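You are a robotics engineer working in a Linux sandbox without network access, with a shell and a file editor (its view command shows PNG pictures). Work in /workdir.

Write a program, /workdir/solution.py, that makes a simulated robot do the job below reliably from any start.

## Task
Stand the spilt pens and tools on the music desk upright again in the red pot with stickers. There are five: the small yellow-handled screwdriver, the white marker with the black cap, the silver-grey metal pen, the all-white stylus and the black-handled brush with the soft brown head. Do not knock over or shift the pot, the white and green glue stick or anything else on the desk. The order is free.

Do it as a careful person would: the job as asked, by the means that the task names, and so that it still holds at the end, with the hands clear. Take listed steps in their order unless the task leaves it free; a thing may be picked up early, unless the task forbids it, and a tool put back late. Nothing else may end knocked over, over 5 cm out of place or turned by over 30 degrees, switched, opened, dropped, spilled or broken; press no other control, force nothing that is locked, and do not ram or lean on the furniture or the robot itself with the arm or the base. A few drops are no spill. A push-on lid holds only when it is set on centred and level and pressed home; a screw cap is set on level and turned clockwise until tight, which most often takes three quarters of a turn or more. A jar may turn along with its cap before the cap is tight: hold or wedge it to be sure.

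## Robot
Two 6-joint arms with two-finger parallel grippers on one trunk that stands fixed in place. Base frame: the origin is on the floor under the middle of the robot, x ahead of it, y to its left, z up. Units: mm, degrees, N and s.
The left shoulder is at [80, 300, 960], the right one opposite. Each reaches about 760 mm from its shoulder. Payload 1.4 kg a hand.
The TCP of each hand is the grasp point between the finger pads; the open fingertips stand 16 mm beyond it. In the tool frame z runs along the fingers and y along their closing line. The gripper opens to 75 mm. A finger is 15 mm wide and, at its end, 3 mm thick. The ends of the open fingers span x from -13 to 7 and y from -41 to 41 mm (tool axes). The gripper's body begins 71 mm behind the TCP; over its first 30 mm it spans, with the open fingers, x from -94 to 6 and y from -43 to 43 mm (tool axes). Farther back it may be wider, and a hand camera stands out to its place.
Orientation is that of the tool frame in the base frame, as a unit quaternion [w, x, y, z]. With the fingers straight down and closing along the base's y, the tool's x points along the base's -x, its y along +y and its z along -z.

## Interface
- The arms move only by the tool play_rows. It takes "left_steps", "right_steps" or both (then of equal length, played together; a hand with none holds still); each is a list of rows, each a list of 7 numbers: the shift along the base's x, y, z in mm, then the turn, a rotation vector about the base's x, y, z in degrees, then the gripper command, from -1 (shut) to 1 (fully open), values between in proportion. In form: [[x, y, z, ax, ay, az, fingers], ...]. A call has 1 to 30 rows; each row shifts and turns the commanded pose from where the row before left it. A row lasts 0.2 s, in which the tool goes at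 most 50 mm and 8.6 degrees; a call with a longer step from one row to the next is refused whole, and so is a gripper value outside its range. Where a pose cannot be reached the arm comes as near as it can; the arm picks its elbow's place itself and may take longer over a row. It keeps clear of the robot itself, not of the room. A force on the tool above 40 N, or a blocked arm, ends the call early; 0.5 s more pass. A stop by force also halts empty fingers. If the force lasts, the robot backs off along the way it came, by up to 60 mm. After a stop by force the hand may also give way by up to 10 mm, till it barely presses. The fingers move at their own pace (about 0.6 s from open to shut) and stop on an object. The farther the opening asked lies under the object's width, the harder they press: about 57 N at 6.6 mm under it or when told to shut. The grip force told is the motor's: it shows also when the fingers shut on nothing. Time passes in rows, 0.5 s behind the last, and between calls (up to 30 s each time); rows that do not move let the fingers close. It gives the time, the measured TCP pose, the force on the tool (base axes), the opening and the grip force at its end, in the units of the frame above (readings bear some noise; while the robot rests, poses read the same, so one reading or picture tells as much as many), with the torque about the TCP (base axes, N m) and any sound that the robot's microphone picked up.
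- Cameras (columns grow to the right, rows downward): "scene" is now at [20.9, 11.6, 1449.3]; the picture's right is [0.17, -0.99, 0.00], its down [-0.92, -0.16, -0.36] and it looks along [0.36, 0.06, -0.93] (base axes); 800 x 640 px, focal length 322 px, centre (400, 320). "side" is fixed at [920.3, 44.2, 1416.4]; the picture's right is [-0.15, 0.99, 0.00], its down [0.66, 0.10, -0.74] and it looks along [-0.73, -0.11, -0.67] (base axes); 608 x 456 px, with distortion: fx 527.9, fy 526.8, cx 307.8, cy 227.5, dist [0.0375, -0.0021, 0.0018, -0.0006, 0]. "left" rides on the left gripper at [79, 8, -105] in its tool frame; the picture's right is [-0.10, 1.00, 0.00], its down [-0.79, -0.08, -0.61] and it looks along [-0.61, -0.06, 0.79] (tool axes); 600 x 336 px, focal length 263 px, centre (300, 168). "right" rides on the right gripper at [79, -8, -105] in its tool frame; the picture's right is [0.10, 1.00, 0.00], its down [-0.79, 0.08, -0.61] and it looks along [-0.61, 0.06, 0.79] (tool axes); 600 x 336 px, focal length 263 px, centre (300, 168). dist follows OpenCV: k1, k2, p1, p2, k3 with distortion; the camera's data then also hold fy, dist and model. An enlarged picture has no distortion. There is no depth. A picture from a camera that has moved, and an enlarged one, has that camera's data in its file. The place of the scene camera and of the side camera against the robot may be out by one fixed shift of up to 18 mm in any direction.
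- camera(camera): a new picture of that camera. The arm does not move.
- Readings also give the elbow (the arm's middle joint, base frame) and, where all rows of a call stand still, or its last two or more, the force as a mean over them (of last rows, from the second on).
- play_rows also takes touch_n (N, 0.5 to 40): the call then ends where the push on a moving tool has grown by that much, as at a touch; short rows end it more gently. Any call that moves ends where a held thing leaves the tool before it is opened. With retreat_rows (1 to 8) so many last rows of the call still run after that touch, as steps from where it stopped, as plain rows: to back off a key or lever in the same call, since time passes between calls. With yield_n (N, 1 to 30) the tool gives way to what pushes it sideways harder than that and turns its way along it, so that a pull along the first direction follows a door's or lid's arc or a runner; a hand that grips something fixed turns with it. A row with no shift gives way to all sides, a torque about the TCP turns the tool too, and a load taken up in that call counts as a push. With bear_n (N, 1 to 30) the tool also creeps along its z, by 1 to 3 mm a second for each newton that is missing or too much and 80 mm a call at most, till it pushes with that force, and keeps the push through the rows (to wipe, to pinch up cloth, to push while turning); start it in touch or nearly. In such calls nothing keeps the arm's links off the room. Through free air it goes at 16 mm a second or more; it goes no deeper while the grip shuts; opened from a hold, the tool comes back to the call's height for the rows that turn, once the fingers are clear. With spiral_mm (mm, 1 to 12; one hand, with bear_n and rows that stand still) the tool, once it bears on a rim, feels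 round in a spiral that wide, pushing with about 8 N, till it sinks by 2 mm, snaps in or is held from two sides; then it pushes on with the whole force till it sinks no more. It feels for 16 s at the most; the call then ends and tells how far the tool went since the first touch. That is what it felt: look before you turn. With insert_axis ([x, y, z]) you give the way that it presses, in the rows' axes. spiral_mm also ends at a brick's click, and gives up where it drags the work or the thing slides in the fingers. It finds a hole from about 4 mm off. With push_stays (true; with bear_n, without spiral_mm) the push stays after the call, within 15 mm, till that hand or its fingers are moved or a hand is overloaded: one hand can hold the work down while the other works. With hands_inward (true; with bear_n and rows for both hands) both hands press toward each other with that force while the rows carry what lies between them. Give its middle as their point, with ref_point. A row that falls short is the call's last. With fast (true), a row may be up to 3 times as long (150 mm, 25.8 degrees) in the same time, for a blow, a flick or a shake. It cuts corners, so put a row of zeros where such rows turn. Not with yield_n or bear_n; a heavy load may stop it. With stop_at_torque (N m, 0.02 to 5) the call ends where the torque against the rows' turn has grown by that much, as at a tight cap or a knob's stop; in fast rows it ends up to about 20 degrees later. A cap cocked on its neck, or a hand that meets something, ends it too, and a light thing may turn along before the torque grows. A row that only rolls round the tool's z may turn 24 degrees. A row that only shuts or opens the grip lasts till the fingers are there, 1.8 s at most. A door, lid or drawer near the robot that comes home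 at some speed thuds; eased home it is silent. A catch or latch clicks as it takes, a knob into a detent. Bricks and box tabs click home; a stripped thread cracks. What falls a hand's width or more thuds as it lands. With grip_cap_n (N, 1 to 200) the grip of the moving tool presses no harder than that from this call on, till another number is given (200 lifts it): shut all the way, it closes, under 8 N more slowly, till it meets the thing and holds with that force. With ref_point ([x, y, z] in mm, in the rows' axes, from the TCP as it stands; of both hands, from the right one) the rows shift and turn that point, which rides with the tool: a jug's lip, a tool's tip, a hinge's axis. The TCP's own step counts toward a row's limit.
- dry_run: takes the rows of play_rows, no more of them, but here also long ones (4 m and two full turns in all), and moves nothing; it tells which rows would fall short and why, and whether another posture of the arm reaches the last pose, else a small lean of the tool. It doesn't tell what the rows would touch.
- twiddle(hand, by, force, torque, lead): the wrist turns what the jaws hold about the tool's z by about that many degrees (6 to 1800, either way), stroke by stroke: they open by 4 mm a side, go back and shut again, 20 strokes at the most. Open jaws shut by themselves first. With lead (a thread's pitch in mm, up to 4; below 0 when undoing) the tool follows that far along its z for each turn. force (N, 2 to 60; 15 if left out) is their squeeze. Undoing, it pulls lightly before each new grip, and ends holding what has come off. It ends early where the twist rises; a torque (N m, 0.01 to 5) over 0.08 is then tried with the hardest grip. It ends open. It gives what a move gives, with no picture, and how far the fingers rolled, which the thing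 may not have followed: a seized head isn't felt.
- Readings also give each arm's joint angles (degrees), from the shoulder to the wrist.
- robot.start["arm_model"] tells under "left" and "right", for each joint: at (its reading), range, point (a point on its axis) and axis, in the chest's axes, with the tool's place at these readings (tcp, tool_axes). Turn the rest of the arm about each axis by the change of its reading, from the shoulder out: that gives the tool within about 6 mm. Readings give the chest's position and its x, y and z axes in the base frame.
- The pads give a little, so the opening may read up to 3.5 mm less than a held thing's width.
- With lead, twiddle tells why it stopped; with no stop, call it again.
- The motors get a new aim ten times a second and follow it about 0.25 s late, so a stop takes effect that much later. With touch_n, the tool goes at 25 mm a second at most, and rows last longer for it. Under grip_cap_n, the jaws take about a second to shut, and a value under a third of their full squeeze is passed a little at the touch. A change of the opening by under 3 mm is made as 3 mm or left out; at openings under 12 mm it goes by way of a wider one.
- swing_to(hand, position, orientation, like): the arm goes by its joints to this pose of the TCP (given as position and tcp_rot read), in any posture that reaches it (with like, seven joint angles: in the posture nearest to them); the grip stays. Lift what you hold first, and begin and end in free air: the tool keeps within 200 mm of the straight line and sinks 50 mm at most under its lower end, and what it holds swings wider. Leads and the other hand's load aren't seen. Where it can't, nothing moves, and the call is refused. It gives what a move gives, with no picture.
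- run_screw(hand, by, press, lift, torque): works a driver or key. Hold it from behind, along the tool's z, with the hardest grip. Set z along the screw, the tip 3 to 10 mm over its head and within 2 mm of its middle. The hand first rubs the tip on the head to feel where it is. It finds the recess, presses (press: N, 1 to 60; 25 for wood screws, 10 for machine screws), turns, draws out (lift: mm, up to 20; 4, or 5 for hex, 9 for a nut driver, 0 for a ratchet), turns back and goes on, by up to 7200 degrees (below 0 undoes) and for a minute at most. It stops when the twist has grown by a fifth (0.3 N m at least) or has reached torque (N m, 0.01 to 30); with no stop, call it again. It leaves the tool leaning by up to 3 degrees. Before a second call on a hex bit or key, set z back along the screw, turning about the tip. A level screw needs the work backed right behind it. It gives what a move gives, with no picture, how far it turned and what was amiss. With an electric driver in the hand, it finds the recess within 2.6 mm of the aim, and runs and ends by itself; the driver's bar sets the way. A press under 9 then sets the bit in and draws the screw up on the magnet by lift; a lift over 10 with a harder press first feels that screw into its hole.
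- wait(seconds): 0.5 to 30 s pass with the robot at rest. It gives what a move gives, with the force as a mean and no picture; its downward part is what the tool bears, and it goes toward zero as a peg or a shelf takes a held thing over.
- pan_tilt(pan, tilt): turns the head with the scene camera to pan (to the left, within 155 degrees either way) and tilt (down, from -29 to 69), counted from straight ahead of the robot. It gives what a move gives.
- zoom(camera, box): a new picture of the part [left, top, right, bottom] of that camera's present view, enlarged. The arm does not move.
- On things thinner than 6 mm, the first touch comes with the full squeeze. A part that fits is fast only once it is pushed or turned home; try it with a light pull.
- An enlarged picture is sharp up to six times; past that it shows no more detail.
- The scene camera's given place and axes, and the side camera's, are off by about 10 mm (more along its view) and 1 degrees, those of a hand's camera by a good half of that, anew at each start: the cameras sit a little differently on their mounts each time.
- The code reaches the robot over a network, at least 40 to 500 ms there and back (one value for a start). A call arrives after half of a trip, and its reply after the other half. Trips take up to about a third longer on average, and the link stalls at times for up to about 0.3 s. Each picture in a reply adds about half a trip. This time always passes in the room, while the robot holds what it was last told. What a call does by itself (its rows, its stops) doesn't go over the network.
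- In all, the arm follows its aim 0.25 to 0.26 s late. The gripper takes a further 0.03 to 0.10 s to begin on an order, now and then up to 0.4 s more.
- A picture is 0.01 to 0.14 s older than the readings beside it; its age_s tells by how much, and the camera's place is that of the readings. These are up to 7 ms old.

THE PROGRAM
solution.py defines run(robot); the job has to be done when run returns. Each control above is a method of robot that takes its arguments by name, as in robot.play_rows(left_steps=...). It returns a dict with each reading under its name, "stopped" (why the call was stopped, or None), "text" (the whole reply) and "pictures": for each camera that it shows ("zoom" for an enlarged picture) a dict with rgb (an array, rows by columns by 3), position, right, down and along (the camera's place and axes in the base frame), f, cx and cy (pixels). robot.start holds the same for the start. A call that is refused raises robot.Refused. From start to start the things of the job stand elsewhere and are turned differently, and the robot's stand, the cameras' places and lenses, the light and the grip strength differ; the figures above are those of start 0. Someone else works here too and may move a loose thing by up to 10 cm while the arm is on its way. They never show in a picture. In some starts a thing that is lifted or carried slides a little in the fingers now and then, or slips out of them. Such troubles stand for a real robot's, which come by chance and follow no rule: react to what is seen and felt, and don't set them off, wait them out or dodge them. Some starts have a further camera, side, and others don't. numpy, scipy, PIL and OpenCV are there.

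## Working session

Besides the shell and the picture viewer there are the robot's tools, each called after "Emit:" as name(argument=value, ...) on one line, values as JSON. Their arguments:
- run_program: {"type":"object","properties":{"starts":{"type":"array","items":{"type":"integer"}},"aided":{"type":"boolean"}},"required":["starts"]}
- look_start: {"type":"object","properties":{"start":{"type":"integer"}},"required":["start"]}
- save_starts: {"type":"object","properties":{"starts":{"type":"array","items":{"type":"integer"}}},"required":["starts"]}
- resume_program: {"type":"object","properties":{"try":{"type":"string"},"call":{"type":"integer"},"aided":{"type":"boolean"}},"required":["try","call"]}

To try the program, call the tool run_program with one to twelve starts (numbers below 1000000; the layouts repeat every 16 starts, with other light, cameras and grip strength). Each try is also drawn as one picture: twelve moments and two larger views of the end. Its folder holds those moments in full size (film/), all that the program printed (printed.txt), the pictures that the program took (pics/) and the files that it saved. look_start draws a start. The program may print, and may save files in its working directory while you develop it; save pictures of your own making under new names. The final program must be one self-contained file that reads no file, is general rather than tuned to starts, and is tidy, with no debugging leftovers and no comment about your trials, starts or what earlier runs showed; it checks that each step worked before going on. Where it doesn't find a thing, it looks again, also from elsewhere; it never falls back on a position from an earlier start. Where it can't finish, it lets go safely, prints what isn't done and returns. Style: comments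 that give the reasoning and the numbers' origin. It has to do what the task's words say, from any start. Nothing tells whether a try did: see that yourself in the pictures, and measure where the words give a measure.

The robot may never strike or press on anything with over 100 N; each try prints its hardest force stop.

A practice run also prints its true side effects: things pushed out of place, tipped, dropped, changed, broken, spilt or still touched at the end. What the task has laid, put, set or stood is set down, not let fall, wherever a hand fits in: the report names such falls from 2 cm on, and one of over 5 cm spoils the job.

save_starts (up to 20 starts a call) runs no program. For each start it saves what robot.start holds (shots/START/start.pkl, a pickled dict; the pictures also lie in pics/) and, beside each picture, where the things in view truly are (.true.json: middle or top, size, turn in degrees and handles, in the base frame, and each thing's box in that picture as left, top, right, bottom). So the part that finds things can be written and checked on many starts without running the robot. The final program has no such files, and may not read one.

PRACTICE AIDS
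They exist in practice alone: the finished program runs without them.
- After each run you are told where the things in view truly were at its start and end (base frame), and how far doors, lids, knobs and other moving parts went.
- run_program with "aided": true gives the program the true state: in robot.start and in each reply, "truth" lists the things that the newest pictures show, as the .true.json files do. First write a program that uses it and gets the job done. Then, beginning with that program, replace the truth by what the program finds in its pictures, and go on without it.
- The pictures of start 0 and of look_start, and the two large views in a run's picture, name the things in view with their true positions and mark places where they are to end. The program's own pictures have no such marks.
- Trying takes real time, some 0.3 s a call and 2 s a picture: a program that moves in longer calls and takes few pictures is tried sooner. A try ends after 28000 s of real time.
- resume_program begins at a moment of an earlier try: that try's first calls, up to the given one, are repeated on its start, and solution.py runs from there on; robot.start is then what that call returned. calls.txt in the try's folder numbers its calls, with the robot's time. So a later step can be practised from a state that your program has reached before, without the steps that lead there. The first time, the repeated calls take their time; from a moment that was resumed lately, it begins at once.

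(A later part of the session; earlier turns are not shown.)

```bash
cd /workdir && cat parts/a_head.py parts/c_arm.py parts/z_dev.py
```

```text
"""Stand five spilt pens and tools upright in the red pot.

The head camera maps the desk, and each hand's camera tells how far that map is
out for its arm.  For each thing a planner picks an arm and a grip at the upper
end that can be reached and is clear of everything, both on the desk and over
the pot; a thing that has no such grip is first laid down where it has one.  The
hand's camera steers the fingers onto the thing, the head camera steers its lower
end over the pot, the hand's camera measures the rim, and the fingers open just
over the pot's floor.  The desk is mapped anew after each step, so that whatever
has slipped or been moved is found again.

Units are mm, degrees and N, in the base frame unless "tool" is said.
"""
from copy import copy
from dataclasses import dataclass, replace
from itertools import product

import cv2
import numpy as np
from scipy.spatial.transform import Rotation

UP = np.array([0.0, 0.0, 1.0])

# Sizes of the desk and the things, measured in enlarged top views.
DESK_Z = 750.0
POT_RIM_Z = DESK_Z + 110.0
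POT_FLOOR_Z = DESK_Z + 4.0
POT_RADIUS = 44.0           # outside, at the rim; the wall is 4 mm thick
POT_FOOT_RADIUS = 40.0
GLUE_RADIUS = 10.0
GLUE_HEIGHT = 86.0


@dataclass(frozen=True)
class Kind:
    """A thing as a row of round parts, from the end that goes down to the top."""
    name: str
    parts: tuple            # (from, to, diameter, colour) each
    grip: float             # where it is held for the pot, from its lower end
    axis_z: float           # height of its axis over the desk as it lies
    either_way: bool        # whether it may stand on either end

    @property
    def length(self):
        return self.parts[-1][1]

    def diameter(self, at):
        return next((d for _, to, d, _ in self.parts if at <= to), self.parts[-1][2])

    def reversed(self):
        parts = tuple((self.length - b, self.length - a, d, c) for a, b, d, c in self.parts[::-1])
        return replace(self, parts=parts)


# The pot is 106 mm deep inside, so a grip 115 mm or more from the lower end
# keeps the fingers over the rim.  The brush is held at its ferrule, head up,
# and the screwdriver by its handle, blade down.
KINDS = (
    Kind("screwdriver", ((0, 56, 3.5, "plain"), (56, 130, 11.5, "yellow")), 116, 6.0, False),
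    Kind("marker", ((0, 47, 11.5, "dark"), (47, 140, 11, "white")), 123, 6.0, True),
    Kind("metal pen", ((0, 149, 9, "steel"),), 127, 5.0, True),
    Kind("stylus", ((0, 135, 9, "white"),), 119, 4.5, True),
    Kind("brush", ((0, 22, 8, "grey"), (22, 95, 12, "grey"), (95, 111, 14.5, "gold"), (111, 127, 19, "gold"),
                   (127, 145, 32, "dark"), (145, 173, 46, "dark")), 112, 12.0, False),
)


@dataclass(frozen=True)
class Thing:
    """A thing somewhere: its lower end, and the unit vector from there to its top."""
    kind: Kind
    foot: np.ndarray
    axis: np.ndarray

    def at(self, distance):
        return self.foot + np.multiply.outer(distance, self.axis)

    @property
    def middle(self):
        return self.at(self.kind.length / 2)

    @property
    def bearing(self):
        return bearing_of(self.axis)

    def reversed(self):
        return Thing(self.kind.reversed(), self.at(self.kind.length), -self.axis)

    def shifted(self, by):
        return replace(self, foot=self.foot + by)

    def balls(self):
        """Centres and radii of balls that fill it."""
        along = np.linspace(3, self.kind.length - 3, 20)
        return self.at(along), np.array([self.kind.diameter(s) / 2 for s in along])


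class Setback(Exception):
    """A step did not work out; the hand lets go safely and the desk is surveyed anew."""


def unit(v):
    return v / np.linalg.norm(v, axis=-1, keepdims=True)


def level(bearing):
    """Horizontal unit vectors, counted from straight ahead to the left."""
    a = np.radians(bearing)
    return np.stack([np.cos(a), np.sin(a), np.zeros_like(a)], axis=-1)


def bearing_of(v):
    return np.degrees(np.arctan2(v[..., 1], v[..., 0]))


def wrapped(angle):
    return (angle + 180.0) % 360.0 - 180.0


def turned(axis, angle):
    return Rotation.from_rotvec(np.radians(angle) * np.asarray(axis)).as_matrix()


def ramp(x, zero, one):
    return np.clip((x - zero) / (one - zero), 0.0, 1.0)


def grid(*axes):
    """All combinations of the given values, one a row."""
    return np.stack(np.meshgrid(*axes, indexing="ij"), axis=-1).reshape(-1, len(axes)).astype(float)


# --------------------------------------------------------------------------
# The arms
# --------------------------------------------------------------------------

# Link sizes, from robot.start["arm_model"].  Joints here: the arm's bearing,
# shoulder, elbow and wrist pitch, the wrist's swing to the left, and the roll.
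SHOULDER_OUT, SHOULDER_Z = 20.0, 960.0
UPPER_ARM, FOREARM, WRIST_LINK = 264.0, 252.2, 74.0
FOREARM_ZERO = -103.76                      # the forearm's pitch with shoulder and elbow at 0
WRIST_IN_TOOL = np.array([-45.0, 0.0, -166.0])
JOINT_LOW = np.array([-140.0, -88.0, 2.0, -88.0, -88.0, -118.0])
JOINT_HIGH = np.array([140.0, 118.0, 175.0, 88.0, 88.0, 118.0])
# What a plan keeps in hand at each joint, and of the reach, for the corrections that the cameras call for.
JOINT_MARGIN, REACH_MARGIN = np.array([3.0, 3.0, 3.0, 4.0, 4.0, 8.0]), 15.0
# The plate that the shoulders stand on, and how far the robot keeps its hands from it (fitted to dry_run).
PLATE_FRONT, PLATE_TOP, PLATE_BERTH = 136.0, 847.0, 30.0
# Friction leaves each joint this far behind its command (from the readings after slow moves).
JOINT_LAG = np.array([0.18, 0.65, 0.52, 0.33, 0.33, 0.24])

FULL_GAP = 75.0
PAD_POINT = np.array([-1.0, 0.0, 10.0])     # tool: where the axis of a pen lies when the tips are on the desk
CAMERA_IN_TOOL = np.array([79.0, 0.0, -105.0])
TIP_CORNER = np.array([5.0, 0.0, 16.0])     # tool: the corner of the shut fingers that their camera sees foremost


def hand_balls(gap):
    """Centres (tool frame) and radii of balls that cover the hand.

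    A finger is a wedge: straight on the camera's side, sloping at 45 degrees
    on the other, and 3 mm thick at its end but 25 mm at its root.
    """
    finger = [(3, 14, 1.5), (-5, 14, 1.5), (4, 4, 2), (-12, 4, 2), (3, -8, 3), (-18, -8, 3), (0, -24, 7), (-27, -22, 7),
              (-6, -48, 13), (-26, -46, 13), (-46, -48, 13), (-62, -58, 13), (-82, -62, 13)]
    balls = [(x, side * (gap / 2 + r), z, r) for x, z, r in finger for side in (-1, 1)]
    balls += [(x, y, -82, 16) for x, y in product((-80, -56, -32, -8), (-29, 0, 29))]      # body
    balls += [(-45, 0, -120, 33), (-45, 0, -155, 33), (-82, 0, -108, 20)]                  # motor
    balls += [(x, 0, -119, 12) for x in (10, 32, 54)] + [(89, 0, -119, 24)]                # camera on its rod
    balls = np.array(balls, float)
    return balls[:, :3], balls[:, 3]


def to_block(beside, above):
    """Distances to an upright block, from how far points lie outside of its wall and over its top."""
    return np.hypot(np.maximum(beside, 0), np.maximum(above, 0)) + np.minimum(np.maximum(beside, above), 0)


def to_plate(points):
    return to_block(points[..., 0] - PLATE_FRONT, points[..., 2] - PLATE_TOP)


class Arm:
    """One arm: its geometry, and moves that allow for the joints' friction."""

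    def __init__(self, robot, side):
        self.robot, self.side = robot, side
        point = robot.start["arm_model"][side]["point"][0]
        self.base = np.array([point[0], point[1], SHOULDER_Z])
        self.read(robot.start)
        self.home = self.joints.copy()
        self.command = self.joints.copy()       # as far as it is known
        self.opening = FULL_GAP                 # as commanded
        self.load = None                        # the Thing it holds, in the tool frame
        self.camera_shift = np.zeros(3)         # tool: its camera's true place less the given one
        self.map_shift = np.zeros(3)            # add to places on the head's map to get this arm's
        self.sag = 5.0                          # how much lower than read it truly is at the pot
        self.wood = None                        # the desk's colour in its camera

    def read(self, reply):
        w, x, y, z = reply[f"{self.side}_tcp_rot"]
        self.position = np.array(reply[f"{self.side}_position"], float)
        self.rotation = Rotation.from_quat([x, y, z, w]).as_matrix()
        self.gap = reply[f"{self.side}_finger_gap"]
        self.joints = self.solve(self.position, self.rotation)[0]

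    def chain(self, joints):
        """TCP, tool axes, elbow, wrist joint and wrist motor for joint angles (..., 6)."""
        shoulder, elbow, pitch, swing, roll = (np.radians(joints[..., [n]]) for n in range(1, 6))
        out = level(joints[..., 0])
        left = np.cross(UP, out)
        fore, link = shoulder + elbow + np.radians(FOREARM_ZERO), shoulder + elbow + pitch - np.pi / 2
        elbow_at = self.base + SHOULDER_OUT * out + UPPER_ARM * (np.sin(shoulder) * out + np.cos(shoulder) * UP)
        wrist_at = elbow_at + FOREARM * (np.cos(fore) * out - np.sin(fore) * UP)
        link_axis = np.cos(link) * out - np.sin(link) * UP
        z = np.cos(swing) * link_axis + np.sin(swing) * left
        unrolled_y = np.cos(swing) * left - np.sin(swing) * link_axis
        unrolled_x = np.cross(unrolled_y, z)
        x = np.cos(roll) * unrolled_x + np.sin(roll) * unrolled_y
        rotation = np.stack([x, np.cross(z, x), z], axis=-1)
        centre = wrist_at + WRIST_LINK * link_axis
        return centre - rotation @ WRIST_IN_TOOL, rotation, elbow_at, wrist_at, centre - 45.0 * unrolled_x

    def solve(self, position, rotation):
        """Joint angles for TCP poses, and how many margins are left to the nearest limit (under 0: out of reach)."""
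        centre = position + rotation @ WRIST_IN_TOOL - self.base
        bearing = bearing_of(centre)
        out = level(bearing)
        left = np.cross(UP, out)
        x, z = rotation[..., 0], rotation[..., 2]
        link = np.arctan2(-z[..., 2], (z * out).sum(-1))
        link = np.where(link < -np.pi / 2, link + 2 * np.pi, link)
        swing = np.arcsin(np.clip((z * left).sum(-1), -1, 1))
        link_axis = np.cos(link)[..., None] * out - np.sin(link)[..., None] * UP
        unrolled_y = np.cos(swing)[..., None] * left - np.sin(swing)[..., None] * link_axis
        roll = np.arctan2((x * unrolled_y).sum(-1), (x * np.cross(unrolled_y, z)).sum(-1))
        wrist = centre - WRIST_LINK * link_axis - SHOULDER_OUT * out
        ahead, height = (wrist * out).sum(-1), wrist[..., 2]
        span = np.hypot(ahead, height)
        at_shoulder = np.arccos(np.clip((UPPER_ARM**2 + span**2 - FOREARM**2) / (2 * UPPER_ARM * span), -1, 1))
        at_elbow = np.arccos(np.clip((UPPER_ARM**2 + FOREARM**2 - span**2) / (2 * UPPER_ARM * FOREARM), -1, 1))
        shoulder = np.degrees(np.arctan2(ahead, height) - at_shoulder)
        elbow = 90.0 - FOREARM_ZERO - np.degrees(at_elbow)
        joints = np.stack([bearing, shoulder, elbow, np.degrees(link) + 90.0 - shoulder - elbow,
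                           np.degrees(swing), np.degrees(roll)], axis=-1)
        spare = (np.minimum(joints - JOINT_LOW, JOINT_HIGH - joints) / JOINT_MARGIN).min(axis=-1)
        return joints, np.minimum(spare, (UPPER_ARM + FOREARM - span) / REACH_MARGIN)

    def balls(self, joints, gap, load=None):
        """Centres (..., n, 3) and radii of balls that cover the hand, what it holds, the wrist and the forearm."""
        position, rotation, elbow, wrist, motor = self.chain(joints)
        centres, radii = hand_balls(gap)
        if load is not None:
            centres, radii = (np.concatenate(pair) for pair in zip((centres, radii), load.balls()))
        centres = position[..., None, :] + centres @ np.swapaxes(rotation, -1, -2)
        links = [motor, (motor + wrist) / 2] + [wrist + share * (elbow - wrist) for share in (0, 0.25, 0.5, 0.75, 1)]
        return (np.concatenate([centres, np.stack(links, axis=-2)], axis=-2),
                np.concatenate([radii, [42, 42, 45, 38, 38, 38, 50]]))

    def play(self, steps):
        rows = np.c_[steps, np.full(len(steps), 2.0 * self.opening / FULL_GAP - 1.0)].tolist()
        reply = self.robot.play_rows(**{f"{self.side}_steps": rows})
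        self.read(reply)
        # Lag and a touch together leave the hand under 25 mm from its command.
        short = np.linalg.norm(self.chain(self.command)[0] - self.position) > 30.0
        if reply["stopped"] or short:
            self.command = self.joints.copy()
            raise Setback(f"the {self.side} arm stopped: {reply['stopped'] or 'it fell short'}")

    def follow(self, waypoints, pace=25.0, pressing=False):
        """Go through joint-space waypoints at up to pace mm a row.

        Each joint is commanded past its waypoint by its lag, in the way that it
        is moving.  Afterwards the readings correct what is believed of the
        command, unless the hand may be pressing on something.
        """
        commands, before = [self.command], self.joints
        for joints in waypoints:
            lag = JOINT_LAG * np.clip((joints - before) / 0.12, -1.0, 1.0)
            goal, before = np.clip(joints + lag, JOINT_LOW, JOINT_HIGH), joints
            shifts, turns = (np.linalg.norm(v, axis=1).max() for v in self.steps(np.linspace(commands[-1], goal, 21)))
            count = int(np.ceil(20 * max(shifts / pace, turns / min(7.5, pace / 4), 0.01)))
            commands += list(np.linspace(commands[-1], goal, count + 1)[1:])
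        for first in range(0, len(commands) - 1, 30):
            part = np.array(commands[first:first + 31])
            self.command = part[-1]
            self.play(np.hstack(self.steps(part)))
        if not pressing:
            excess = self.command - self.joints - lag
            slack = JOINT_LAG * 1.2 - abs(lag)
            self.command = self.command - 0.7 * (excess - np.clip(excess, -slack, slack))

    def steps(self, joints):
        """The TCP's shifts and turns from each row of joint angles to the next."""
        positions, rotations = self.chain(joints)[:2]
        turns = Rotation.from_matrix(rotations[1:] @ np.swapaxes(rotations[:-1], 1, 2)).as_rotvec()
        return np.diff(positions, axis=0), np.degrees(turns)

    def line(self, position, rotation=None, pace=15.0, pressing=False):
        """Go straight to a pose."""
        rotation = self.rotation if rotation is None else rotation
        turn = Rotation.from_matrix(rotation @ self.rotation.T).as_rotvec()
        rows = max(np.linalg.norm(position - self.position) / (0.9 * pace), np.degrees(np.linalg.norm(turn)) / 5)
        shares = np.linspace(0, 1, int(rows) + 2)[1:, None]
        joints, spare = self.solve(self.position + shares * (position - self.position),
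                                   Rotation.from_rotvec(shares * turn).as_matrix() @ self.rotation)
        centres, radii = self.balls(joints[-1], self.gap)
        if spare[-1] < 0 or spare.min() < -0.5 or (to_plate(centres) - radii).min() < PLATE_BERTH - 3.0:
            raise Setback(f"the {self.side} arm cannot reach {position.round()}")
        self.follow(joints, pace, pressing)

    def withdraw(self, shift):
        """Shift the hand as nearly as its joints allow, without turning it more than they need."""
        shares = np.linspace(0, 1, int(np.linalg.norm(shift) / 10.0) + 2)[1:, None]
        joints = self.solve(self.position + shares * shift, np.broadcast_to(self.rotation, (len(shares), 3, 3)))[0]
        self.follow(np.clip(joints, JOINT_LOW + 1.0, JOINT_HIGH - 1.0), pace=12.0)

    def lower(self, position, rotation, heights, way=UP):
        """Go down through some heights over a pose, until something bears the hand; then ease off.

        The joints are soft, about 0.7 N a mm, so a touch shows as the hand
        lagging behind, long before the force tells.  Friction alone may leave
        it up to 7 mm behind, but then it keeps sinking.  Gives whether it touched.
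        """
        for height in heights:
            before = self.position[2]
            self.line(position + height * way, rotation, pace=9.0, pressing=True)
            lag, sunk = self.position[2] - (position[2] + height), before - self.position[2]
            note("down", lag=lag, sunk=sunk, height=height, arm=self)
            if lag > 9.0 or lag > max(4.5, 2.0 * sunk):
                # Eased off altogether it would spring back by up to 2 mm, too much for a thin pen.
                pressed, self.command = self.command, self.joints + 0.3 * (self.command - self.joints)
                self.play(np.hstack(self.steps(np.array([pressed, self.command]))))
                return True
        return False

    def holds(self):
        return self.load is not None and self.gap > 3.0

    def held(self):
        """The load where the readings have it."""
        return Thing(self.load.kind, self.position + self.rotation @ self.load.foot, self.rotation @ self.load.axis)

    def set_fingers(self, gap):
        self.opening = gap
        self.play(np.zeros((2, 6)))

    def look(self, at_desk=True):
        """A view from the hand's camera.  Where it is of the desk, the hand itself is marked as hidden."""
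        picture = self.robot.camera(camera=self.side)["pictures"][self.side]
        view = View(picture, None if at_desk else self.wood)
        self.wood = view.wood
        view.origin = view.origin + self.rotation @ self.camera_shift
        if not at_desk:
            return view
        for side in (-1, 1):
            finger = [(x, side * (self.gap / 2 + y), z) for x, z, thick in
                      ((6, 17, 4), (-7, 17, 4), (7, -45, 23), (-60, -45, 23)) for y in (0, thick)]
            view.seen[view.outline(self.position + finger @ self.rotation.T, 2)] = 0
        view.seen[view.outline(self.position + grid((-94, 7), (-65, 65), (-55, -75)) @ self.rotation.T, 2)] = 0
        return view


# ---- development logging (not part of the final program) ----
import pickle as _pk, time as _tm, traceback as _tb
np.set_printoptions(precision=1, suppress=True, linewidth=200)
_LOG = open("dev.txt", "w"); _N = [0]; _PICS = []; _LAST = {}
def _f(v):
    if isinstance(v, Arm): return f"{v.side[0]} p{v.position} gap{v.gap:.1f} ms{v.map_shift[:2]} q{v.joints.round()}"
    if isinstance(v, Thing): return f"<{v.kind.name[:5]} foot{v.foot} b{v.bearing:.1f} z{v.axis[2]:.2f}>"
    if isinstance(v, Grip): return f"<{v.arm.side[0]} f{int(v.flipped)} at{v.at:.0f} a{v.tilt:.0f} r{v.roll:.0f} p{v.play:.0f}>"
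    if isinstance(v, Desk): return f"pot{v.pot[:2]} glue{v.glue} " + " ".join(f"{t.kind.name[:5]}{t.middle[:2].round()}b{t.bearing:.0f}({bar_agreement(v.view, bar_pattern(t.kind), t.foot[None], t.axis[None])[0]:.2f})" for t in v.lying)
    if isinstance(v, (list, tuple)): return "[" + ", ".join(_f(x) for x in v) + "]"
    if isinstance(v, (float, np.floating)): return f"{v:.2f}"
    return str(v)
def _draw(view, things, pot=None):
    im = np.ascontiguousarray(np.clip(view.rgb, 0, 255).astype(np.uint8)[..., ::-1])
    im[view.seen < 0.5] //= 2
    for t, col in things:
        sw = unit(np.cross(t.axis, t.foot - view.origin))
        for a, b, d, _ in t.kind.parts:
            p = view.pixels([t.at(a) - sw * d / 2, t.at(a) + sw * d / 2, t.at(b) + sw * d / 2, t.at(b) - sw * d / 2])
            cv2.polylines(im, [(p * 8).round().astype(np.int32)], True, col, 1, cv2.LINE_AA, 3)
        cv2.circle(im, tuple(view.pixels(t.foot).round().astype(int).tolist()), 2, (0, 0, 255), -1)
    if pot is not None:
        cv2.polylines(im, [(view.pixels(pot + ring(44, 860, np.arange(0, 360, 10))) * 8).round().astype(np.int32)], True, (255, 255, 0), 1, cv2.LINE_AA, 3)
    return im
def note(tag, **kw):
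    if tag == "lying": kw = dict(c=[f"{t.kind.name[:3]}{t.middle[:2].round()}{s:.2f}" for t, s in sorted(kw["candidates"], key=lambda c: -c[1])[:9]])
    view = kw.pop("view", None); name = ""; case = kw.pop("case", None)
    if view is not None and _PICS: _PICS[-1].update(tag=tag, origin=view.origin, wood=view.wood, case=case)
    if "desk" in kw: view = kw["desk"].view
    if view is not None:
        _N[0] += 1; name = f"d{_N[0]:03d}_{tag}.jpg"
        things = [(t, (255, 0, 255)) for t in (kw["desk"].lying if "desk" in kw else [kw["thing"]] if kw.get("thing") else [])]
        im = _draw(view, things, kw["desk"].pot if "desk" in kw else kw.get("pot"))
        if "rim" in kw:
            c, T = kw.pop("rim")
            for r, z in ((44, 0), (42.5, -40)): cv2.polylines(im, [(view.pixels(c + ring(r, z, np.arange(0, 360, 10)) @ T.T) * 8).round().astype(np.int32)], True, (255, 255, 0), 1, cv2.LINE_AA, 3)
        cv2.imwrite(name, im)
    print(f"#{_LAST.get('n',0)} t{_LAST.get('t',0):.0f}", tag, name[:4], " ".join(f"{k}={_f(v)}" for k, v in kw.items()), file=_LOG, flush=True)
class _Spy:
    def __init__(s, r): s.r = r; s.start = r.start; s.Refused = r.Refused; _LAST["n"] = 0
    def __getattr__(s, name):
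        def call(**kw):
            rep = getattr(s.r, name)(**kw); _LAST["n"] += 1; _LAST["t"] = rep.get("time_s", _LAST.get("t", 0)) or 0
            if "right_position" in rep: _LAST["read"] = {k: v for k, v in rep.items() if k not in ("pictures", "text", "truth")}
            for cam, p in (rep.get("pictures") or {}).items():
                q = dict(p); q["rgb"] = cv2.imencode(".png", p["rgb"])[1]
                _PICS.append(dict(n=_LAST["n"], cam=kw.get("camera"), pic=q, read=_LAST.get("read"), truth=rep.get("truth")))
            if rep.get("truth") and name in ("zoom", "camera"):
                names = ("pen pot", "make-up brush", "small screwdriver", "fine marker", "steel pen", "stylus")
                pot = _LAST["pot"] = next((t["centre"] for t in rep["truth"] if t["name"] == "pen pot"), _LAST.get("pot", [0, 0, 0]))
                up = [f"POT {pot[0]:.0f},{pot[1]:.0f}" if t["name"] == "pen pot" else f"{t['name'].split()[-1][:5]} {t['centre'][0]-pot[0]:.0f},{t['centre'][1]-pot[1]:.0f} t{min(t['tilt'],180-t['tilt']) if 'brush' not in t['name'] else 90-t['tilt']} f{t['foot_top_z'][0]:.0f}" for t in rep["truth"] if t["name"] in names and t["centre"][2] > 790 and np.abs(np.subtract(_LAST.get(t["name"], [0, 0, 0]), t["centre"])).max() > (0 if t["name"] == "pen pot" else 1.5)]
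                _LAST.update({t["name"]: t.get("centre") for t in rep["truth"]})
                if up: print("  TRUE", "; ".join(up), file=_LOG, flush=True)
            if rep.get("stopped") or "sound" in str(rep.get("text", "")).lower(): print("  !!", name, rep.get("stopped"), [l for l in str(rep.get("text")).splitlines() if "sound" in l.lower()], file=_LOG, flush=True)
            return rep
        return call
_run = run
def run(robot):
    try: _run(_Spy(robot))
    except Exception:
        _tb.print_exc(file=_LOG); print(_tb.format_exc()[-400:])
    finally:
        _LOG.flush(); _pk.dump(_PICS, open("pics.pkl", "wb"))
```

```bash
cd /workdir && cat parts/b_vision.py; cat lib.py t30.py; ls runs | tail -30; ls runs/026_start209; cat runs/026_start209/printed.txt
```

```text
# --------------------------------------------------------------------------
# Seeing
# --------------------------------------------------------------------------

# The part of the desk's plane that the arms can work in, as a top view.
CELL = 2.0
MAP_X = np.arange(130.0, 800.0, CELL)
MAP_Y = np.arange(-300.0, 330.0, CELL)
MAP_POINTS = grid(MAP_X, MAP_Y, [DESK_Z]).reshape(len(MAP_X), len(MAP_Y), 3)


class View:
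    """A picture, its pinhole camera, and for each colour a map of how well each pixel fits it."""

    def __init__(self, picture, wood=None):
        self.rgb = cv2.GaussianBlur(picture["rgb"].astype(np.float32), (0, 0), 0.8)
        self.origin = np.array(picture["position"], float)
        self.axes = np.array([picture["right"], picture["down"], picture["along"]], float)
        self.focal = float(picture["f"])
        self.centre = np.array([picture["cx"], picture["cy"]]) - 0.5    # of pixel indices
        self.seen = np.ones(self.rgb.shape[:2], np.float32)             # 0 where the hand is in the way
        self.wood = self._wood_colour() if wood is None else wood
        self.maps = self._colour_maps()

    def _wood_colour(self):
        """The desk is by far the largest dull yellow area in the work space."""
        colours = self.sample(self.rgb, MAP_POINTS[::2, ::2]).reshape(-1, 3) + 1.0
        green, blue = colours[:, 1] / colours[:, 0], colours[:, 2] / colours[:, 1]
        like = (green > 0.72) & (green < 1.12) & (blue > 0.33) & (blue < 0.78) & (colours[:, 1] > 50)
        if like.sum() < 30:
            raise Setback("the desk is not in view")
        return np.median(colours[like], axis=0)

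    def _colour_maps(self):
        """Colours as ratios to the desk's, which cancels the light's strength and cast.

        On this scale colourless things have 0.4 to 0.5 more (log) blue than
        wood, the yellow handle 0.6 or more less, and the pot over 0.8 more red.
        """
        ratio = (self.rgb + 6.0) / (self.wood + 6.0).astype(np.float32)
        blue, red = np.log(ratio[..., 2] / ratio[..., 1]), np.log(ratio[..., 0] / ratio[..., 1])
        light = ratio[..., 1]
        wood = (ramp(blue, 0.33, 0.20) * ramp(blue, -0.42, -0.25) * ramp(abs(red), 0.32, 0.20)
                * ramp(light, 0.30, 0.42))
        # Brightness counts against the wood close by, so that shadows matter little.
        light = light * (cv2.blur(wood, (45, 45)) + 0.02) / (cv2.blur(wood * light, (45, 45)) + 0.02)
        colourless = ramp(blue, 0.16, 0.30) * ramp(red, 0.45, 0.25)
        tone = cv2.blur(colourless * light, (21, 21)) / (cv2.blur(colourless, (21, 21)) + 0.001)   # without highlights
        maps = {
            "wood": wood,
            "other": 1.0 - wood,
            "plain": colourless,
            "white": colourless * ramp(light, 0.72, 0.95),
            "grey": colourless * (1.0 - 0.7 * ramp(light, 0.85, 1.10)),
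            "steel": colourless * (1.0 - 0.7 * ramp(tone, 0.90, 1.20)),
            "dark": ramp(light, 0.80, 0.60) * ramp(blue, 0.05, 0.20) * ramp(red, 0.55, 0.40),
            "yellow": ramp(blue, -0.22, -0.45) * ramp(light, 0.2, 0.35),
            "gold": 1.0 - colourless,
            "red": ramp(red, 0.45, 0.70) * ramp(red + blue, 0.40, 0.65) * ramp(ratio[..., 0], 0.12, 0.2),
            "green": ramp(red, -0.35, -0.50) * ramp(blue, 0.7, 0.5) * ramp(light, 0.3, 0.45),
        }
        return {name: image.astype(np.float32) for name, image in maps.items()}

    def pixels(self, points):
        local = (np.asarray(points) - self.origin) @ self.axes.T
        return self.centre + self.focal * local[..., :2] / np.maximum(local[..., 2:], 1.0)

    def sample(self, image, points):
        """The image's values where points (rows, columns, 3) show; 0 outside of it."""
        where = self.pixels(points).astype(np.float32)
        return np.concatenate([cv2.remap(image, where[i:i + 30000], None, cv2.INTER_LINEAR)
                               for i in range(0, len(where), 30000)])

    def outline(self, points, margin):
        """The mask of what a convex body with these corners covers, widened by some pixels."""
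        mask = np.zeros(self.seen.shape, np.uint8)
        hull = cv2.convexHull(np.clip(self.pixels(points), -3000, 3000).round().astype(np.int32))
        cv2.fillConvexPoly(mask, hull, 1)
        cv2.polylines(mask, [hull], True, 1, 2 * max(1, round(margin)))
        return mask > 0

    def agreement(self, inner, outers, colours, against, weights, least_seen=0.5):
        """How well the picture bears out each of many guessed outlines, from 0 to 1.

        An outline is a row of probes.  A probe's inner point should show its
        colour, and none of its outer points the colour that it is set against.
        Hidden probes are left out, but a guess loses in proportion where less
        than the share least_seen of it shows.
        """
        fits = np.prod([self.sample(self.seen, points) for points in (inner, *outers)], axis=0)
        seen = fits @ weights
        for colour in set(colours):
            fits[:, colours == colour] *= self.sample(self.maps[colour], inner[:, colours == colour])
        for colour, outer in product(set(against), outers):
            fits[:, against == colour] *= 1.0 - self.sample(self.maps[colour], outer[:, against == colour])
        return fits @ weights / np.maximum(seen, least_seen * weights.sum())


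def best_fit(score, guess, spans, steps):
    """Search a grid round the guess for the highest score, then two finer ones round the best.

    Where the score has a flat top, its middle is taken; so what cannot be seen stays as it was guessed.
    """
    guess, spans, steps = (np.array(v, float) for v in (guess, spans, steps))
    for _ in range(3):
        offsets = steps * grid(*(np.arange(-n, n + 1) for n in np.round(spans / steps)))
        scores = np.concatenate([score(guess + offsets[i:i + 4000]) for i in range(0, len(offsets), 4000)])
        best = np.argmax(scores - 1e-4 * np.linalg.norm(offsets / steps, axis=1))
        weights = np.exp((scores - scores[best]) / 0.008) * (abs(offsets - offsets[best]) <= 4.5 * steps).all(axis=1)
        guess, spans, steps = guess + weights @ offsets / weights.sum(), np.minimum(spans, steps), steps / 3
    return guess, scores[best]


def bar_pattern(kind, start=-np.inf, stop=np.inf, pitch=5.0, paint=None, end_weight=7.0):
    """The outline of a thing, or of its stretch from start to stop, as probes.

    Gives each probe's inner point and two outer points (along and across the
    axis), its colour, the colour it is set against and its weight.  With
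    paint, all parts count as that colour.
    """
    probes = []
    for a, b, diameter, colour in kind.parts:
        count, colour = max(1, round((b - a) / pitch)), paint or colour
        # The flanks of steel mirror the wood, so it is probed near its axis.
        inner, outer = (0.12 if colour == "steel" or diameter < 5 else 0.27) * diameter, 0.62 * diameter + 2.0
        for n, side in product(range(count), (-1, 1)):
            s = a + (n + 0.5) * (b - a) / count
            # Half of the probes ask for bare wood beside it; the others ask only for
            # another colour, so that a thing which lies against another still counts.
            # Polished brass mirrors the wood, and is told only from the colourless parts next to it.
            against = paint or ("plain" if colour == "gold" else "other" if (n % 2) * 2 - 1 == side else colour)
            probes.append(((s, side * inner), (s, -outer), (s, outer), colour, against, (b - a) / count))
    # The ends and the borders between colours fix where it lies along its axis.
    borders = [(0.0, -1, kind.parts[0][3]), (kind.length, 1, kind.parts[-1][3])]
    borders += [(lower[1], out, part[3]) for lower, upper in zip(kind.parts, kind.parts[1:])
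                for out, part in ((1, lower), (-1, upper)) if lower[3] != upper[3] and part[2] > 5 and not paint]
    for (s, out, colour), step in product(borders, (2.5, 6.0)):
        probes.append(((s - out * step, 0), (s + out * step, 0), (s + out * step, 0), paint or colour,
                       paint or colour, end_weight))
    return tuple(np.array(column) for column in zip(*(p for p in probes if start <= p[0][0] <= stop)))


def bar_agreement(view, pattern, feet, axes, least_seen=0.5):
    """Scores for a round bar at each of the given places.  Its outline lies square to the sight line."""
    sideways = unit(np.cross(axes, feet - view.origin))
    inner, *outers = (feet[:, None] + spots[:, :1] * axes[:, None] + spots[:, 1:] * sideways[:, None]
                      for spots in pattern[:3])
    return view.agreement(inner, outers, *pattern[3:], least_seen)


def fit_lying(view, guess, pattern, pivot, spans, steps):
    """Move a lying thing along and across its axis, and turn it about pivot, until it fits best."""
    def placed(params):
        axes = level(guess.bearing + params[:, 2])
        centres = guess.at(pivot + params[:, 0]) + params[:, 1:2] * np.cross(UP, guess.axis)
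        return centres - pivot * axes, axes

    best, score = best_fit(lambda t: bar_agreement(view, pattern, *placed(t)), (0, 0, 0), spans, steps)
    feet, axes = placed(best[None])
    return Thing(guess.kind, feet[0], axes[0]), score


def credit(view, thing, pattern):
    """A match's score, less the share of its axis that shows bare wood; that tells a long pen from a short handle."""
    along = [s for a, b, diameter, colour in thing.kind.parts if diameter > 5 and colour != "gold"
             for s in np.arange(a + 4.0, b - 3.0, 3.0)]
    bare = view.sample(view.maps["wood"] * view.seen, thing.at(np.array([along]))).mean()
    return bar_agreement(view, pattern, thing.foot[None], thing.axis[None], 0.8)[0] - bare


def find_lying(view, kinds, enough=0.5, unlikely=()):
    """The things that lie on the desk.  The best match goes first and claims its pixels.

    It takes better evidence to believe in those whose names are given as unlikely.
    """
    # Each thing has a part about 10 mm thick at two thirds or at a third of its length, so
    # only narrow spots amid the wood need be tried for that point.
    other = view.sample(view.maps["other"] * view.seen, MAP_POINTS + 6.0 * UP)
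    wood = view.sample(view.maps["wood"], MAP_POINTS + 6.0 * UP)
    spots = MAP_POINTS[(cv2.blur(other, (3, 3)) > 0.6) & (cv2.blur(wood, (13, 13)) > 0.25)][::2]
    if len(spots) == 0:
        return []
    candidates = []
    for kind in kinds:
        pivot = kind.length * (1 / 3 if kind.name == "brush" else 2 / 3)
        coarse, fine = bar_pattern(kind, pitch=16.0), bar_pattern(kind)
        centres = spots + kind.axis_z * UP
        bearings = np.arange(0.0, 360.0, 5.0)
        scores = np.array([bar_agreement(view, coarse, centres - pivot * axis, np.tile(axis, (len(spots), 1)), 0.8)
                           for axis in level(bearings)])
        for _ in range(4):
            turn, spot = np.unravel_index(np.argmax(scores), scores.shape)
            if scores[turn, spot] < 0.6 * enough:
                break
            axis = level(bearings[turn])
            guess = Thing(kind, centres[spot] - pivot * axis, axis)
            thing = fit_lying(view, guess, fine, pivot, (21, 3, 4), (3, 1, 1))[0]
            candidates.append((thing, credit(view, thing, fine) - 0.2 * (kind.name in unlikely)))
            offset = centres - centres[spot]
            same_line = (abs(offset @ np.cross(UP, axis)) < 9) & (abs(offset @ axis) < 110)
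            scores[np.ix_(abs(wrapped(bearings - bearings[turn])) < 90, same_line)] = -1.0
    found = []
    for thing, score in sorted(candidates, key=lambda pair: -pair[1]):
        if score > enough and not any(o.kind.name == thing.kind.name or coincide(o, thing) for o in found):
            found.append(thing)
    note("lying", candidates=candidates)
    return found


def find_shift(view, things, likely):
    """The shift that brings the most of some mapped things onto their pictures, or None.

    A camera that is turned a little sets each thing up to 12 mm off the common
    shift.  Pens look much alike, so the search also leans to a likely shift.
    """
    steps = np.arange(-66.0, 67.0, 3.0)
    shifts = grid(steps, steps, [0.0])
    leeway = cv2.getStructuringElement(cv2.MORPH_ELLIPSE, (9, 9))
    support = -(np.linalg.norm(shifts - likely, axis=1) / 150.0) ** 2
    for thing in things:
        pattern = bar_pattern(thing.kind, pitch=8.0)
        fits = np.max([bar_agreement(view, pattern, thing.middle + shifts - axis * thing.kind.length / 2,
                                     np.tile(axis, (len(shifts), 1)), 0.9)
                       for axis in level(thing.bearing + np.arange(-6.0, 7.0, 3.0))], axis=0)
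        fits = cv2.dilate(fits.reshape(len(steps), -1) ** 2, leeway)
        support += cv2.GaussianBlur(fits, (0, 0), 2.0).ravel()
    note("shifts", shift=shifts[np.argmax(support)], support=support.max())
    return shifts[np.argmax(support)] if support.max() > 0.25 else None


def coincide(one, other):
    """Whether two matches run along the same pixels for a good part of their length."""
    gaps = np.linalg.norm(one.balls()[0][:, None, :2] - other.balls()[0][None, :, :2], axis=-1)
    return np.mean(gaps.min(axis=1) < 7.0) > 0.3


def ring(radius, z, bearings):
    return radius * level(np.asarray(bearings, float)) + z * UP


def pot_corners(centre, filled):
    """Corners of a body round the pot and its stickers, and round the things that lean in it."""
    rings = [(POT_FOOT_RADIUS + 6, DESK_Z), (POT_RADIUS + 3, POT_RIM_Z)] + [(POT_RADIUS + 20, POT_RIM_Z + 55)] * filled
    return centre + np.concatenate([ring(radius, z, np.arange(0, 360, 15)) for radius, z in rings])


def glue_corners(centre):
    around = np.arange(0, 360, 45)
    return centre + np.concatenate([ring(GLUE_RADIUS, z, around) for z in (DESK_Z, DESK_Z + GLUE_HEIGHT)])


def find_pot(view, near=None):
    """The pot's axis as (x, y, 0), from its red outline, or None.

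    The outline is the far half of the rim, the two sides and the near half of
    the foot.  The rim counts double, since that is where things go in.
    """
    def score(params):
        centres = np.pad(params, ((0, 0), (0, 1)))
        away = bearing_of(centres.mean(axis=0) - view.origin)

        def outline(margin):
            return np.concatenate(
                [ring(POT_RADIUS + margin, POT_RIM_Z, away + np.linspace(-90, 90, 36)),
                 ring(POT_FOOT_RADIUS + margin, DESK_Z + 2, away + np.linspace(110, 250, 8))]
                + [ring(POT_RADIUS - 1 + margin, z, [away - 90, away + 90]) for z in np.arange(775, 850, 15)])

        inner, outer = (np.concatenate([outline(2.0 * sign), outline(6.0 * sign)]) for sign in (-1, 1))
        red = np.array(["red"] * len(inner))
        return view.agreement(centres[:, None] + inner, [centres[:, None] + outer], red, red, np.ones(len(red)))

    if near is None:
        red = view.sample(view.maps["red"], MAP_POINTS + (POT_RIM_Z - DESK_Z) * UP)
        filled = cv2.blur(red, (35, 35))
        near = MAP_POINTS[np.unravel_index(np.argmax(filled), filled.shape)]
        spans = (84, 40)    # the pot's near wall fills the top view as well as its mouth does
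    else:
        spans = (16, 16)
    best, fit = best_fit(score, near[:2], spans, (4, 4))
    best, fit = best_fit(score, best, (3, 3), (1, 1))
    return np.append(best, 0.0) if fit > 0.4 else None


def find_rim(view, guess, tip, sight):
    """The middle of the pot's rim and the pot's axes, seen by a hand's camera from close beside it; or None.

    The outline is the two sides, and the rim's near arc from below or its far
    arc from above.  Its width gives the distance and its bend the height.  The
    guess comes from the head, which has placed the held thing's tip in the pot
    to some 7 mm across its line of sight, but only to 25 mm along it.
    """
    away = unit((guess - view.origin) * (1, 1, 0))
    frame = np.array([away, np.cross(UP, away), UP])
    tangent = np.degrees(np.arccos(min(POT_RADIUS / np.linalg.norm((guess - view.origin)[:2]), 0.7)))
    across = np.linspace(-1, 1, 30)
    beside = unit(np.cross(UP, sight))
    doubts = np.array([25.0 * sight, 7.0 * beside, 7.0 * np.cross(sight, beside)])

    def outline(margin, above):
        arc = across * (180.0 - tangent) if above else 180.0 + across * tangent
        sides = [ring(POT_RADIUS - depth / 28 + margin, -depth, [180.0 - tangent, 180.0 + tangent])
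                 for depth in np.arange(3.0, 30.0, 4.0)]
        return np.concatenate([ring(POT_RADIUS - 1.0 + margin, margin, arc)] + sides) @ frame

    def score(centres, leans, margins):
        turns = Rotation.from_rotvec(np.radians(leans) @ frame[:2]).as_matrix()
        above = (((view.origin - centres) * turns[..., 2]).sum(axis=1) > 0).astype(int)
        inner, outer = (centres[:, None] + np.array([np.concatenate([outline(sign * m, up) for m in margins])
                                                     for up in (False, True)])[above] @ np.swapaxes(turns, 1, 2)
                        for sign in (-1, 1))
        red = np.array(["red"] * inner.shape[1])
        off = (np.einsum("ni,nij->nj", tip - centres, turns) - (tip - guess)) @ np.linalg.inv(doubts)
        return (view.agreement(inner, [outer], red, red, np.ones(len(red)), 0.6)
                - 0.02 * (off ** 2).sum(axis=1) - 0.01 * ((leans / 6.0) ** 2).sum(axis=1))

    coarse = best_fit(lambda t: score(guess + t @ doubts, 0.0 * t[:, :2], (2.5, 6.0)),
                      np.zeros(3), (2, 3, 3), (0.2, 0.5, 0.5))[0]
    near = guess + coarse @ doubts
    best, fit = best_fit(lambda t: score(near + t[:, :3] @ frame, t[:, 3:], (0.7, 2.0)),
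                         np.zeros(5), (6, 2, 4, 6, 9), (3, 2, 2, 3, 3))
    centre, turn = near + best[:3] @ frame, Rotation.from_rotvec(np.radians(best[3:]) @ frame[:2]).as_matrix()
    note("rim", coarse=coarse, best=best, fit=fit, view=view, rim=(centre, turn), case=(guess, tip, sight))
    return (centre, turn) if fit > 0.4 else None


def find_glue(view):
    """The glue stick's axis as (x, y, 0), or None: white, with a green band 13 to 28 mm up."""
    heights = np.tile(np.arange(16.0, GLUE_HEIGHT, 6.0), 2)
    sides = np.repeat([-1.0, 1.0], len(heights) // 2)
    colours = np.append(np.where(heights < 30, "green", "white"), "white")
    weights = np.append(np.where(heights < 30, 3.0, 1.0), 5.0)

    def score(params):
        centres = np.pad(params, ((0, 0), (0, 1)))[:, None] + DESK_Z * UP
        sideways = unit(np.cross(UP, centres - view.origin))
        away = np.cross(sideways, UP)
        inner, outer = (np.concatenate([centres + heights[:, None] * UP + radius * sides[:, None] * sideways - 5 * away,
                                        centres + GLUE_HEIGHT * UP + radius * away], axis=1)
                        for radius in (GLUE_RADIUS - 3.5, GLUE_RADIUS + 4.0))
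        return view.agreement(inner, [outer], colours, colours, weights)

    white = view.sample(view.maps["white"], MAP_POINTS + 70.0 * UP)
    wood = view.sample(view.maps["wood"], MAP_POINTS + 70.0 * UP)
    spots = MAP_POINTS[(cv2.blur(white, (5, 5)) > 0.7) & (cv2.blur(wood, (21, 21)) > 0.15)][:, :2]
    if len(spots) == 0:
        return None
    best, fit = best_fit(score, spots[np.argmax(score(spots))], (10, 4), (2, 2))
    note("glue", best=best, fit=fit)
    return np.append(best, 0.0) if fit > 0.6 else None


def find_camera_shift(view, position, rotation):
    """Where a hand's camera truly sits, less its given place (tool frame), from the shut fingers' point; or None."""
    sight = unit(TIP_CORNER - (view.origin - position) @ rotation)
    sideways = np.array([0.0, 1.0, 0.0])
    upward = unit(np.cross(sideways, sight))
    # Seen from the camera the two fingers make one wedge, which widens by 0.165 mm a side for each mm back.
    back = np.tile([3.0, 6.0, 10.0, 14.0, 18.0, 22.0], 2)[:, None]
    sides = np.repeat([-1.0, 1.0], 6)[:, None] * sideways
    edges = TIP_CORNER - back * (0, 0, 1) + sides * (1.3 + 0.165 * back)
    inner, outer = (np.concatenate([edges + way * sides, [TIP_CORNER + way * upward]]) for way in (-0.7, 0.7))
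    dark, weights = np.array(["dark"] * len(inner)), np.append(np.ones(len(edges)), 6.0)
    seen, view.seen = view.seen, np.ones_like(view.seen)

    def score(params):
        moves = (params @ [sideways, upward])[:, None]
        return view.agreement(position + (inner + moves) @ rotation.T, [position + (outer + moves) @ rotation.T],
                              dark, dark, weights)

    best, fit = best_fit(score, (0, 0), (12, 12), (0.75, 0.75))
    view.seen = seen
    note("camera", best=best, fit=fit)
    return -best @ [sideways, upward] if fit > 0.6 else None


def mark_changes(view, before):
    """Add a map "new" of what differs from an earlier view.  A shadow keeps the hue, and takes under half the light."""
    change = np.log((view.rgb + 12.0) / (before.rgb + 12.0))
    still = np.any([(view.maps[colour] > 0.5) & (before.maps[colour] > 0.5) for colour in ("wood", "red")], axis=0)
    if still.any():
        change -= np.median(change[still], axis=0)
    light = change.mean(axis=-1)
    hue = abs(change - light[..., None]).max(axis=-1)
    view.maps["new"] = np.max([ramp(hue, 0.09, 0.20), ramp(light, 0.15, 0.35), ramp(light, -0.6, -0.9)], axis=0)


def find_held(sightings, at):
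    """Where a held thing is in the last of some head views, how far it has turned in the fingers, and the score.

    Each sighting is a view with its changes marked, the thing as the arm's
    readings have it, and the fingers' closing line.  One horizontal offset and
    one turn in the fingers, which hold it at "at", must fit all of them.  Only
    the lower part is used, since the fingers hide the rest.
    """
    pattern = bar_pattern(sightings[0][1].kind, stop=at - 40.0, pitch=4.0, paint="new", end_weight=22.0)

    def placed(thing, closing, params):
        angles = np.radians(params[:, 2:])
        axes = np.cos(angles) * thing.axis + np.sin(angles) * np.cross(closing, thing.axis)
        return thing.at(at) + np.pad(params[:, :2], ((0, 0), (0, 1))) - at * axes, axes

    def score(params):
        fits = [bar_agreement(view, pattern, *placed(thing, closing, params)) for view, thing, closing in sightings]
        return np.mean(fits, axis=0) - (np.hypot(params[:, 0], params[:, 1]) / 150) ** 2 - (params[:, 2] / 80) ** 2

    best, fit = best_fit(score, (0, 0, 0), (54, 54, 30), (3, 3, 3))
    feet, axes = placed(*sightings[-1][1:], best[None])
    note("held", best=best, fit=fit)
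    # What shows as its lower end from above is that end's near edge.
    kind, away = sightings[0][1].kind, unit((feet[0] - sightings[0][0].origin) * (1, 1, 0))
    return Thing(kind, feet[0] + kind.diameter(0.0) / 2 * away, axes[0]), best[2], fit


def added_to_pot(view, before, pot):
    """The area (mm2) of what is new in and over the pot's mouth, and is not the pot itself."""
    mark_changes(view, before)
    mouth = view.outline(pot + np.concatenate([ring(POT_RADIUS + r, POT_RIM_Z + z, np.arange(0, 360, 15))
                                               for r, z in ((-4, 0), (10, 35))]), 1)
    new = (view.maps["new"] > 0.5) & (view.maps["red"] < 0.5) & mouth
    new = cv2.morphologyEx(new.astype(np.uint8), cv2.MORPH_OPEN, np.ones((5, 5), np.uint8))
    pixel = np.linalg.norm(pot + POT_RIM_Z * UP - view.origin) / view.focal
    note("added", added=new.sum() * pixel ** 2, view=view)
    return new.sum() * pixel ** 2


import pickle,json,glob,time,sys,os
exec(''.join(open(f'/workdir/parts/{p}.py').read() for p in ('a_head','b_vision','c_arm','d_plan','e_job')))
np.set_printoptions(precision=1,suppress=True,linewidth=170)
def note(*a,**k): pass
def pics(run):
    d=glob.glob('/workdir/runs/'+run+'*')[0] if not os.path.exists('/workdir/runs/'+run) else '/workdir/runs/'+run
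    P=pickle.load(open(d+'/pics.pkl','rb'))
    for p in P: p['pic']['rgb']=cv2.imdecode(p['pic']['rgb'],1)
    return P
class RB: pass
def arm_of(p,side,start=0):
    rb=RB(); rb.start=pickle.load(open(f'/workdir/shots/{start}/start.pkl','rb')); a=Arm(rb,side); a.read(p['read']); return a
exec(open('lib.py').read())
import re
np.set_printoptions(precision=0,suppress=True,linewidth=170)
rb=RB(); rb.start=pickle.load(open(f'shots/3/start.pkl','rb'))
for run in sys.argv[1:]:
    P=pics(run); txt=open(f'runs/{run}/dev.txt').read()
    sh=[np.array([float(v) for v in m.split()]) for m in re.findall(r"shifts  shift=\[([^\]]*)\]",txt)]
    arms=[Arm(rb,'right'),Arm(rb,'left')]
    for a,s in zip(arms,sh): a.map_shift=s
    p=[q for q in P if q['n']==3][0]
    desk=Desk(View(p['pic']),set(),False)
    t=[t for t in desk.lying if t.kind.name.startswith('screw')][0]
    out=[]
    for filled in (False,True):
        desk.filled=filled
        if filled: desk.lying=[t]; desk.to_cover=desk.to_clutter
        for a in arms:
            g,pl,m=plan_move(desk,[a,arms[1-arms.index(a)]],t,0,[]) if False else plan_move(desk,arms,t,0,[(b,t.at(s),t.axis*d) for b in arms if b is not a for s in np.arange(0,131,5) for d in (1,-1)])
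            if g: out.append(f"{'F' if filled else 'E'} {g.arm.side[0]} f{int(g.flipped)} at{g.at:.0f} t{g.tilt:.0f} r{g.roll:.0f} s{g.skew:.0f} m{m:.2f} first{g.merit(desk,t):.2f} lay{g.square().merit(desk,pl):.2f}")
    print(run[4:],' | '.join(out))
020_start47
020_start48
020_start51
020_start54
021_start51
022_start51
023_start115
023_start38
023_start39
023_start67
023_start83
023_start99
024_start3
025_start131
025_start35
025_start67
025_start83
025_start99
026_start200
026_start201
026_start202
026_start203
026_start204
026_start205
026_start206
026_start207
026_start208
026_start209
026_start210
026_start211
calls.txt
film
film.png
pics
printed.txt
solution.py
screwdriver: it is no longer under the fingers
metal pen: the left arm stopped: stopped in row 1 (left hand): the held thing left the tool; the commanded pose is now the measured one
Giving up: no hand has room to take what is left
Not in the pot: marker, metal pen
```

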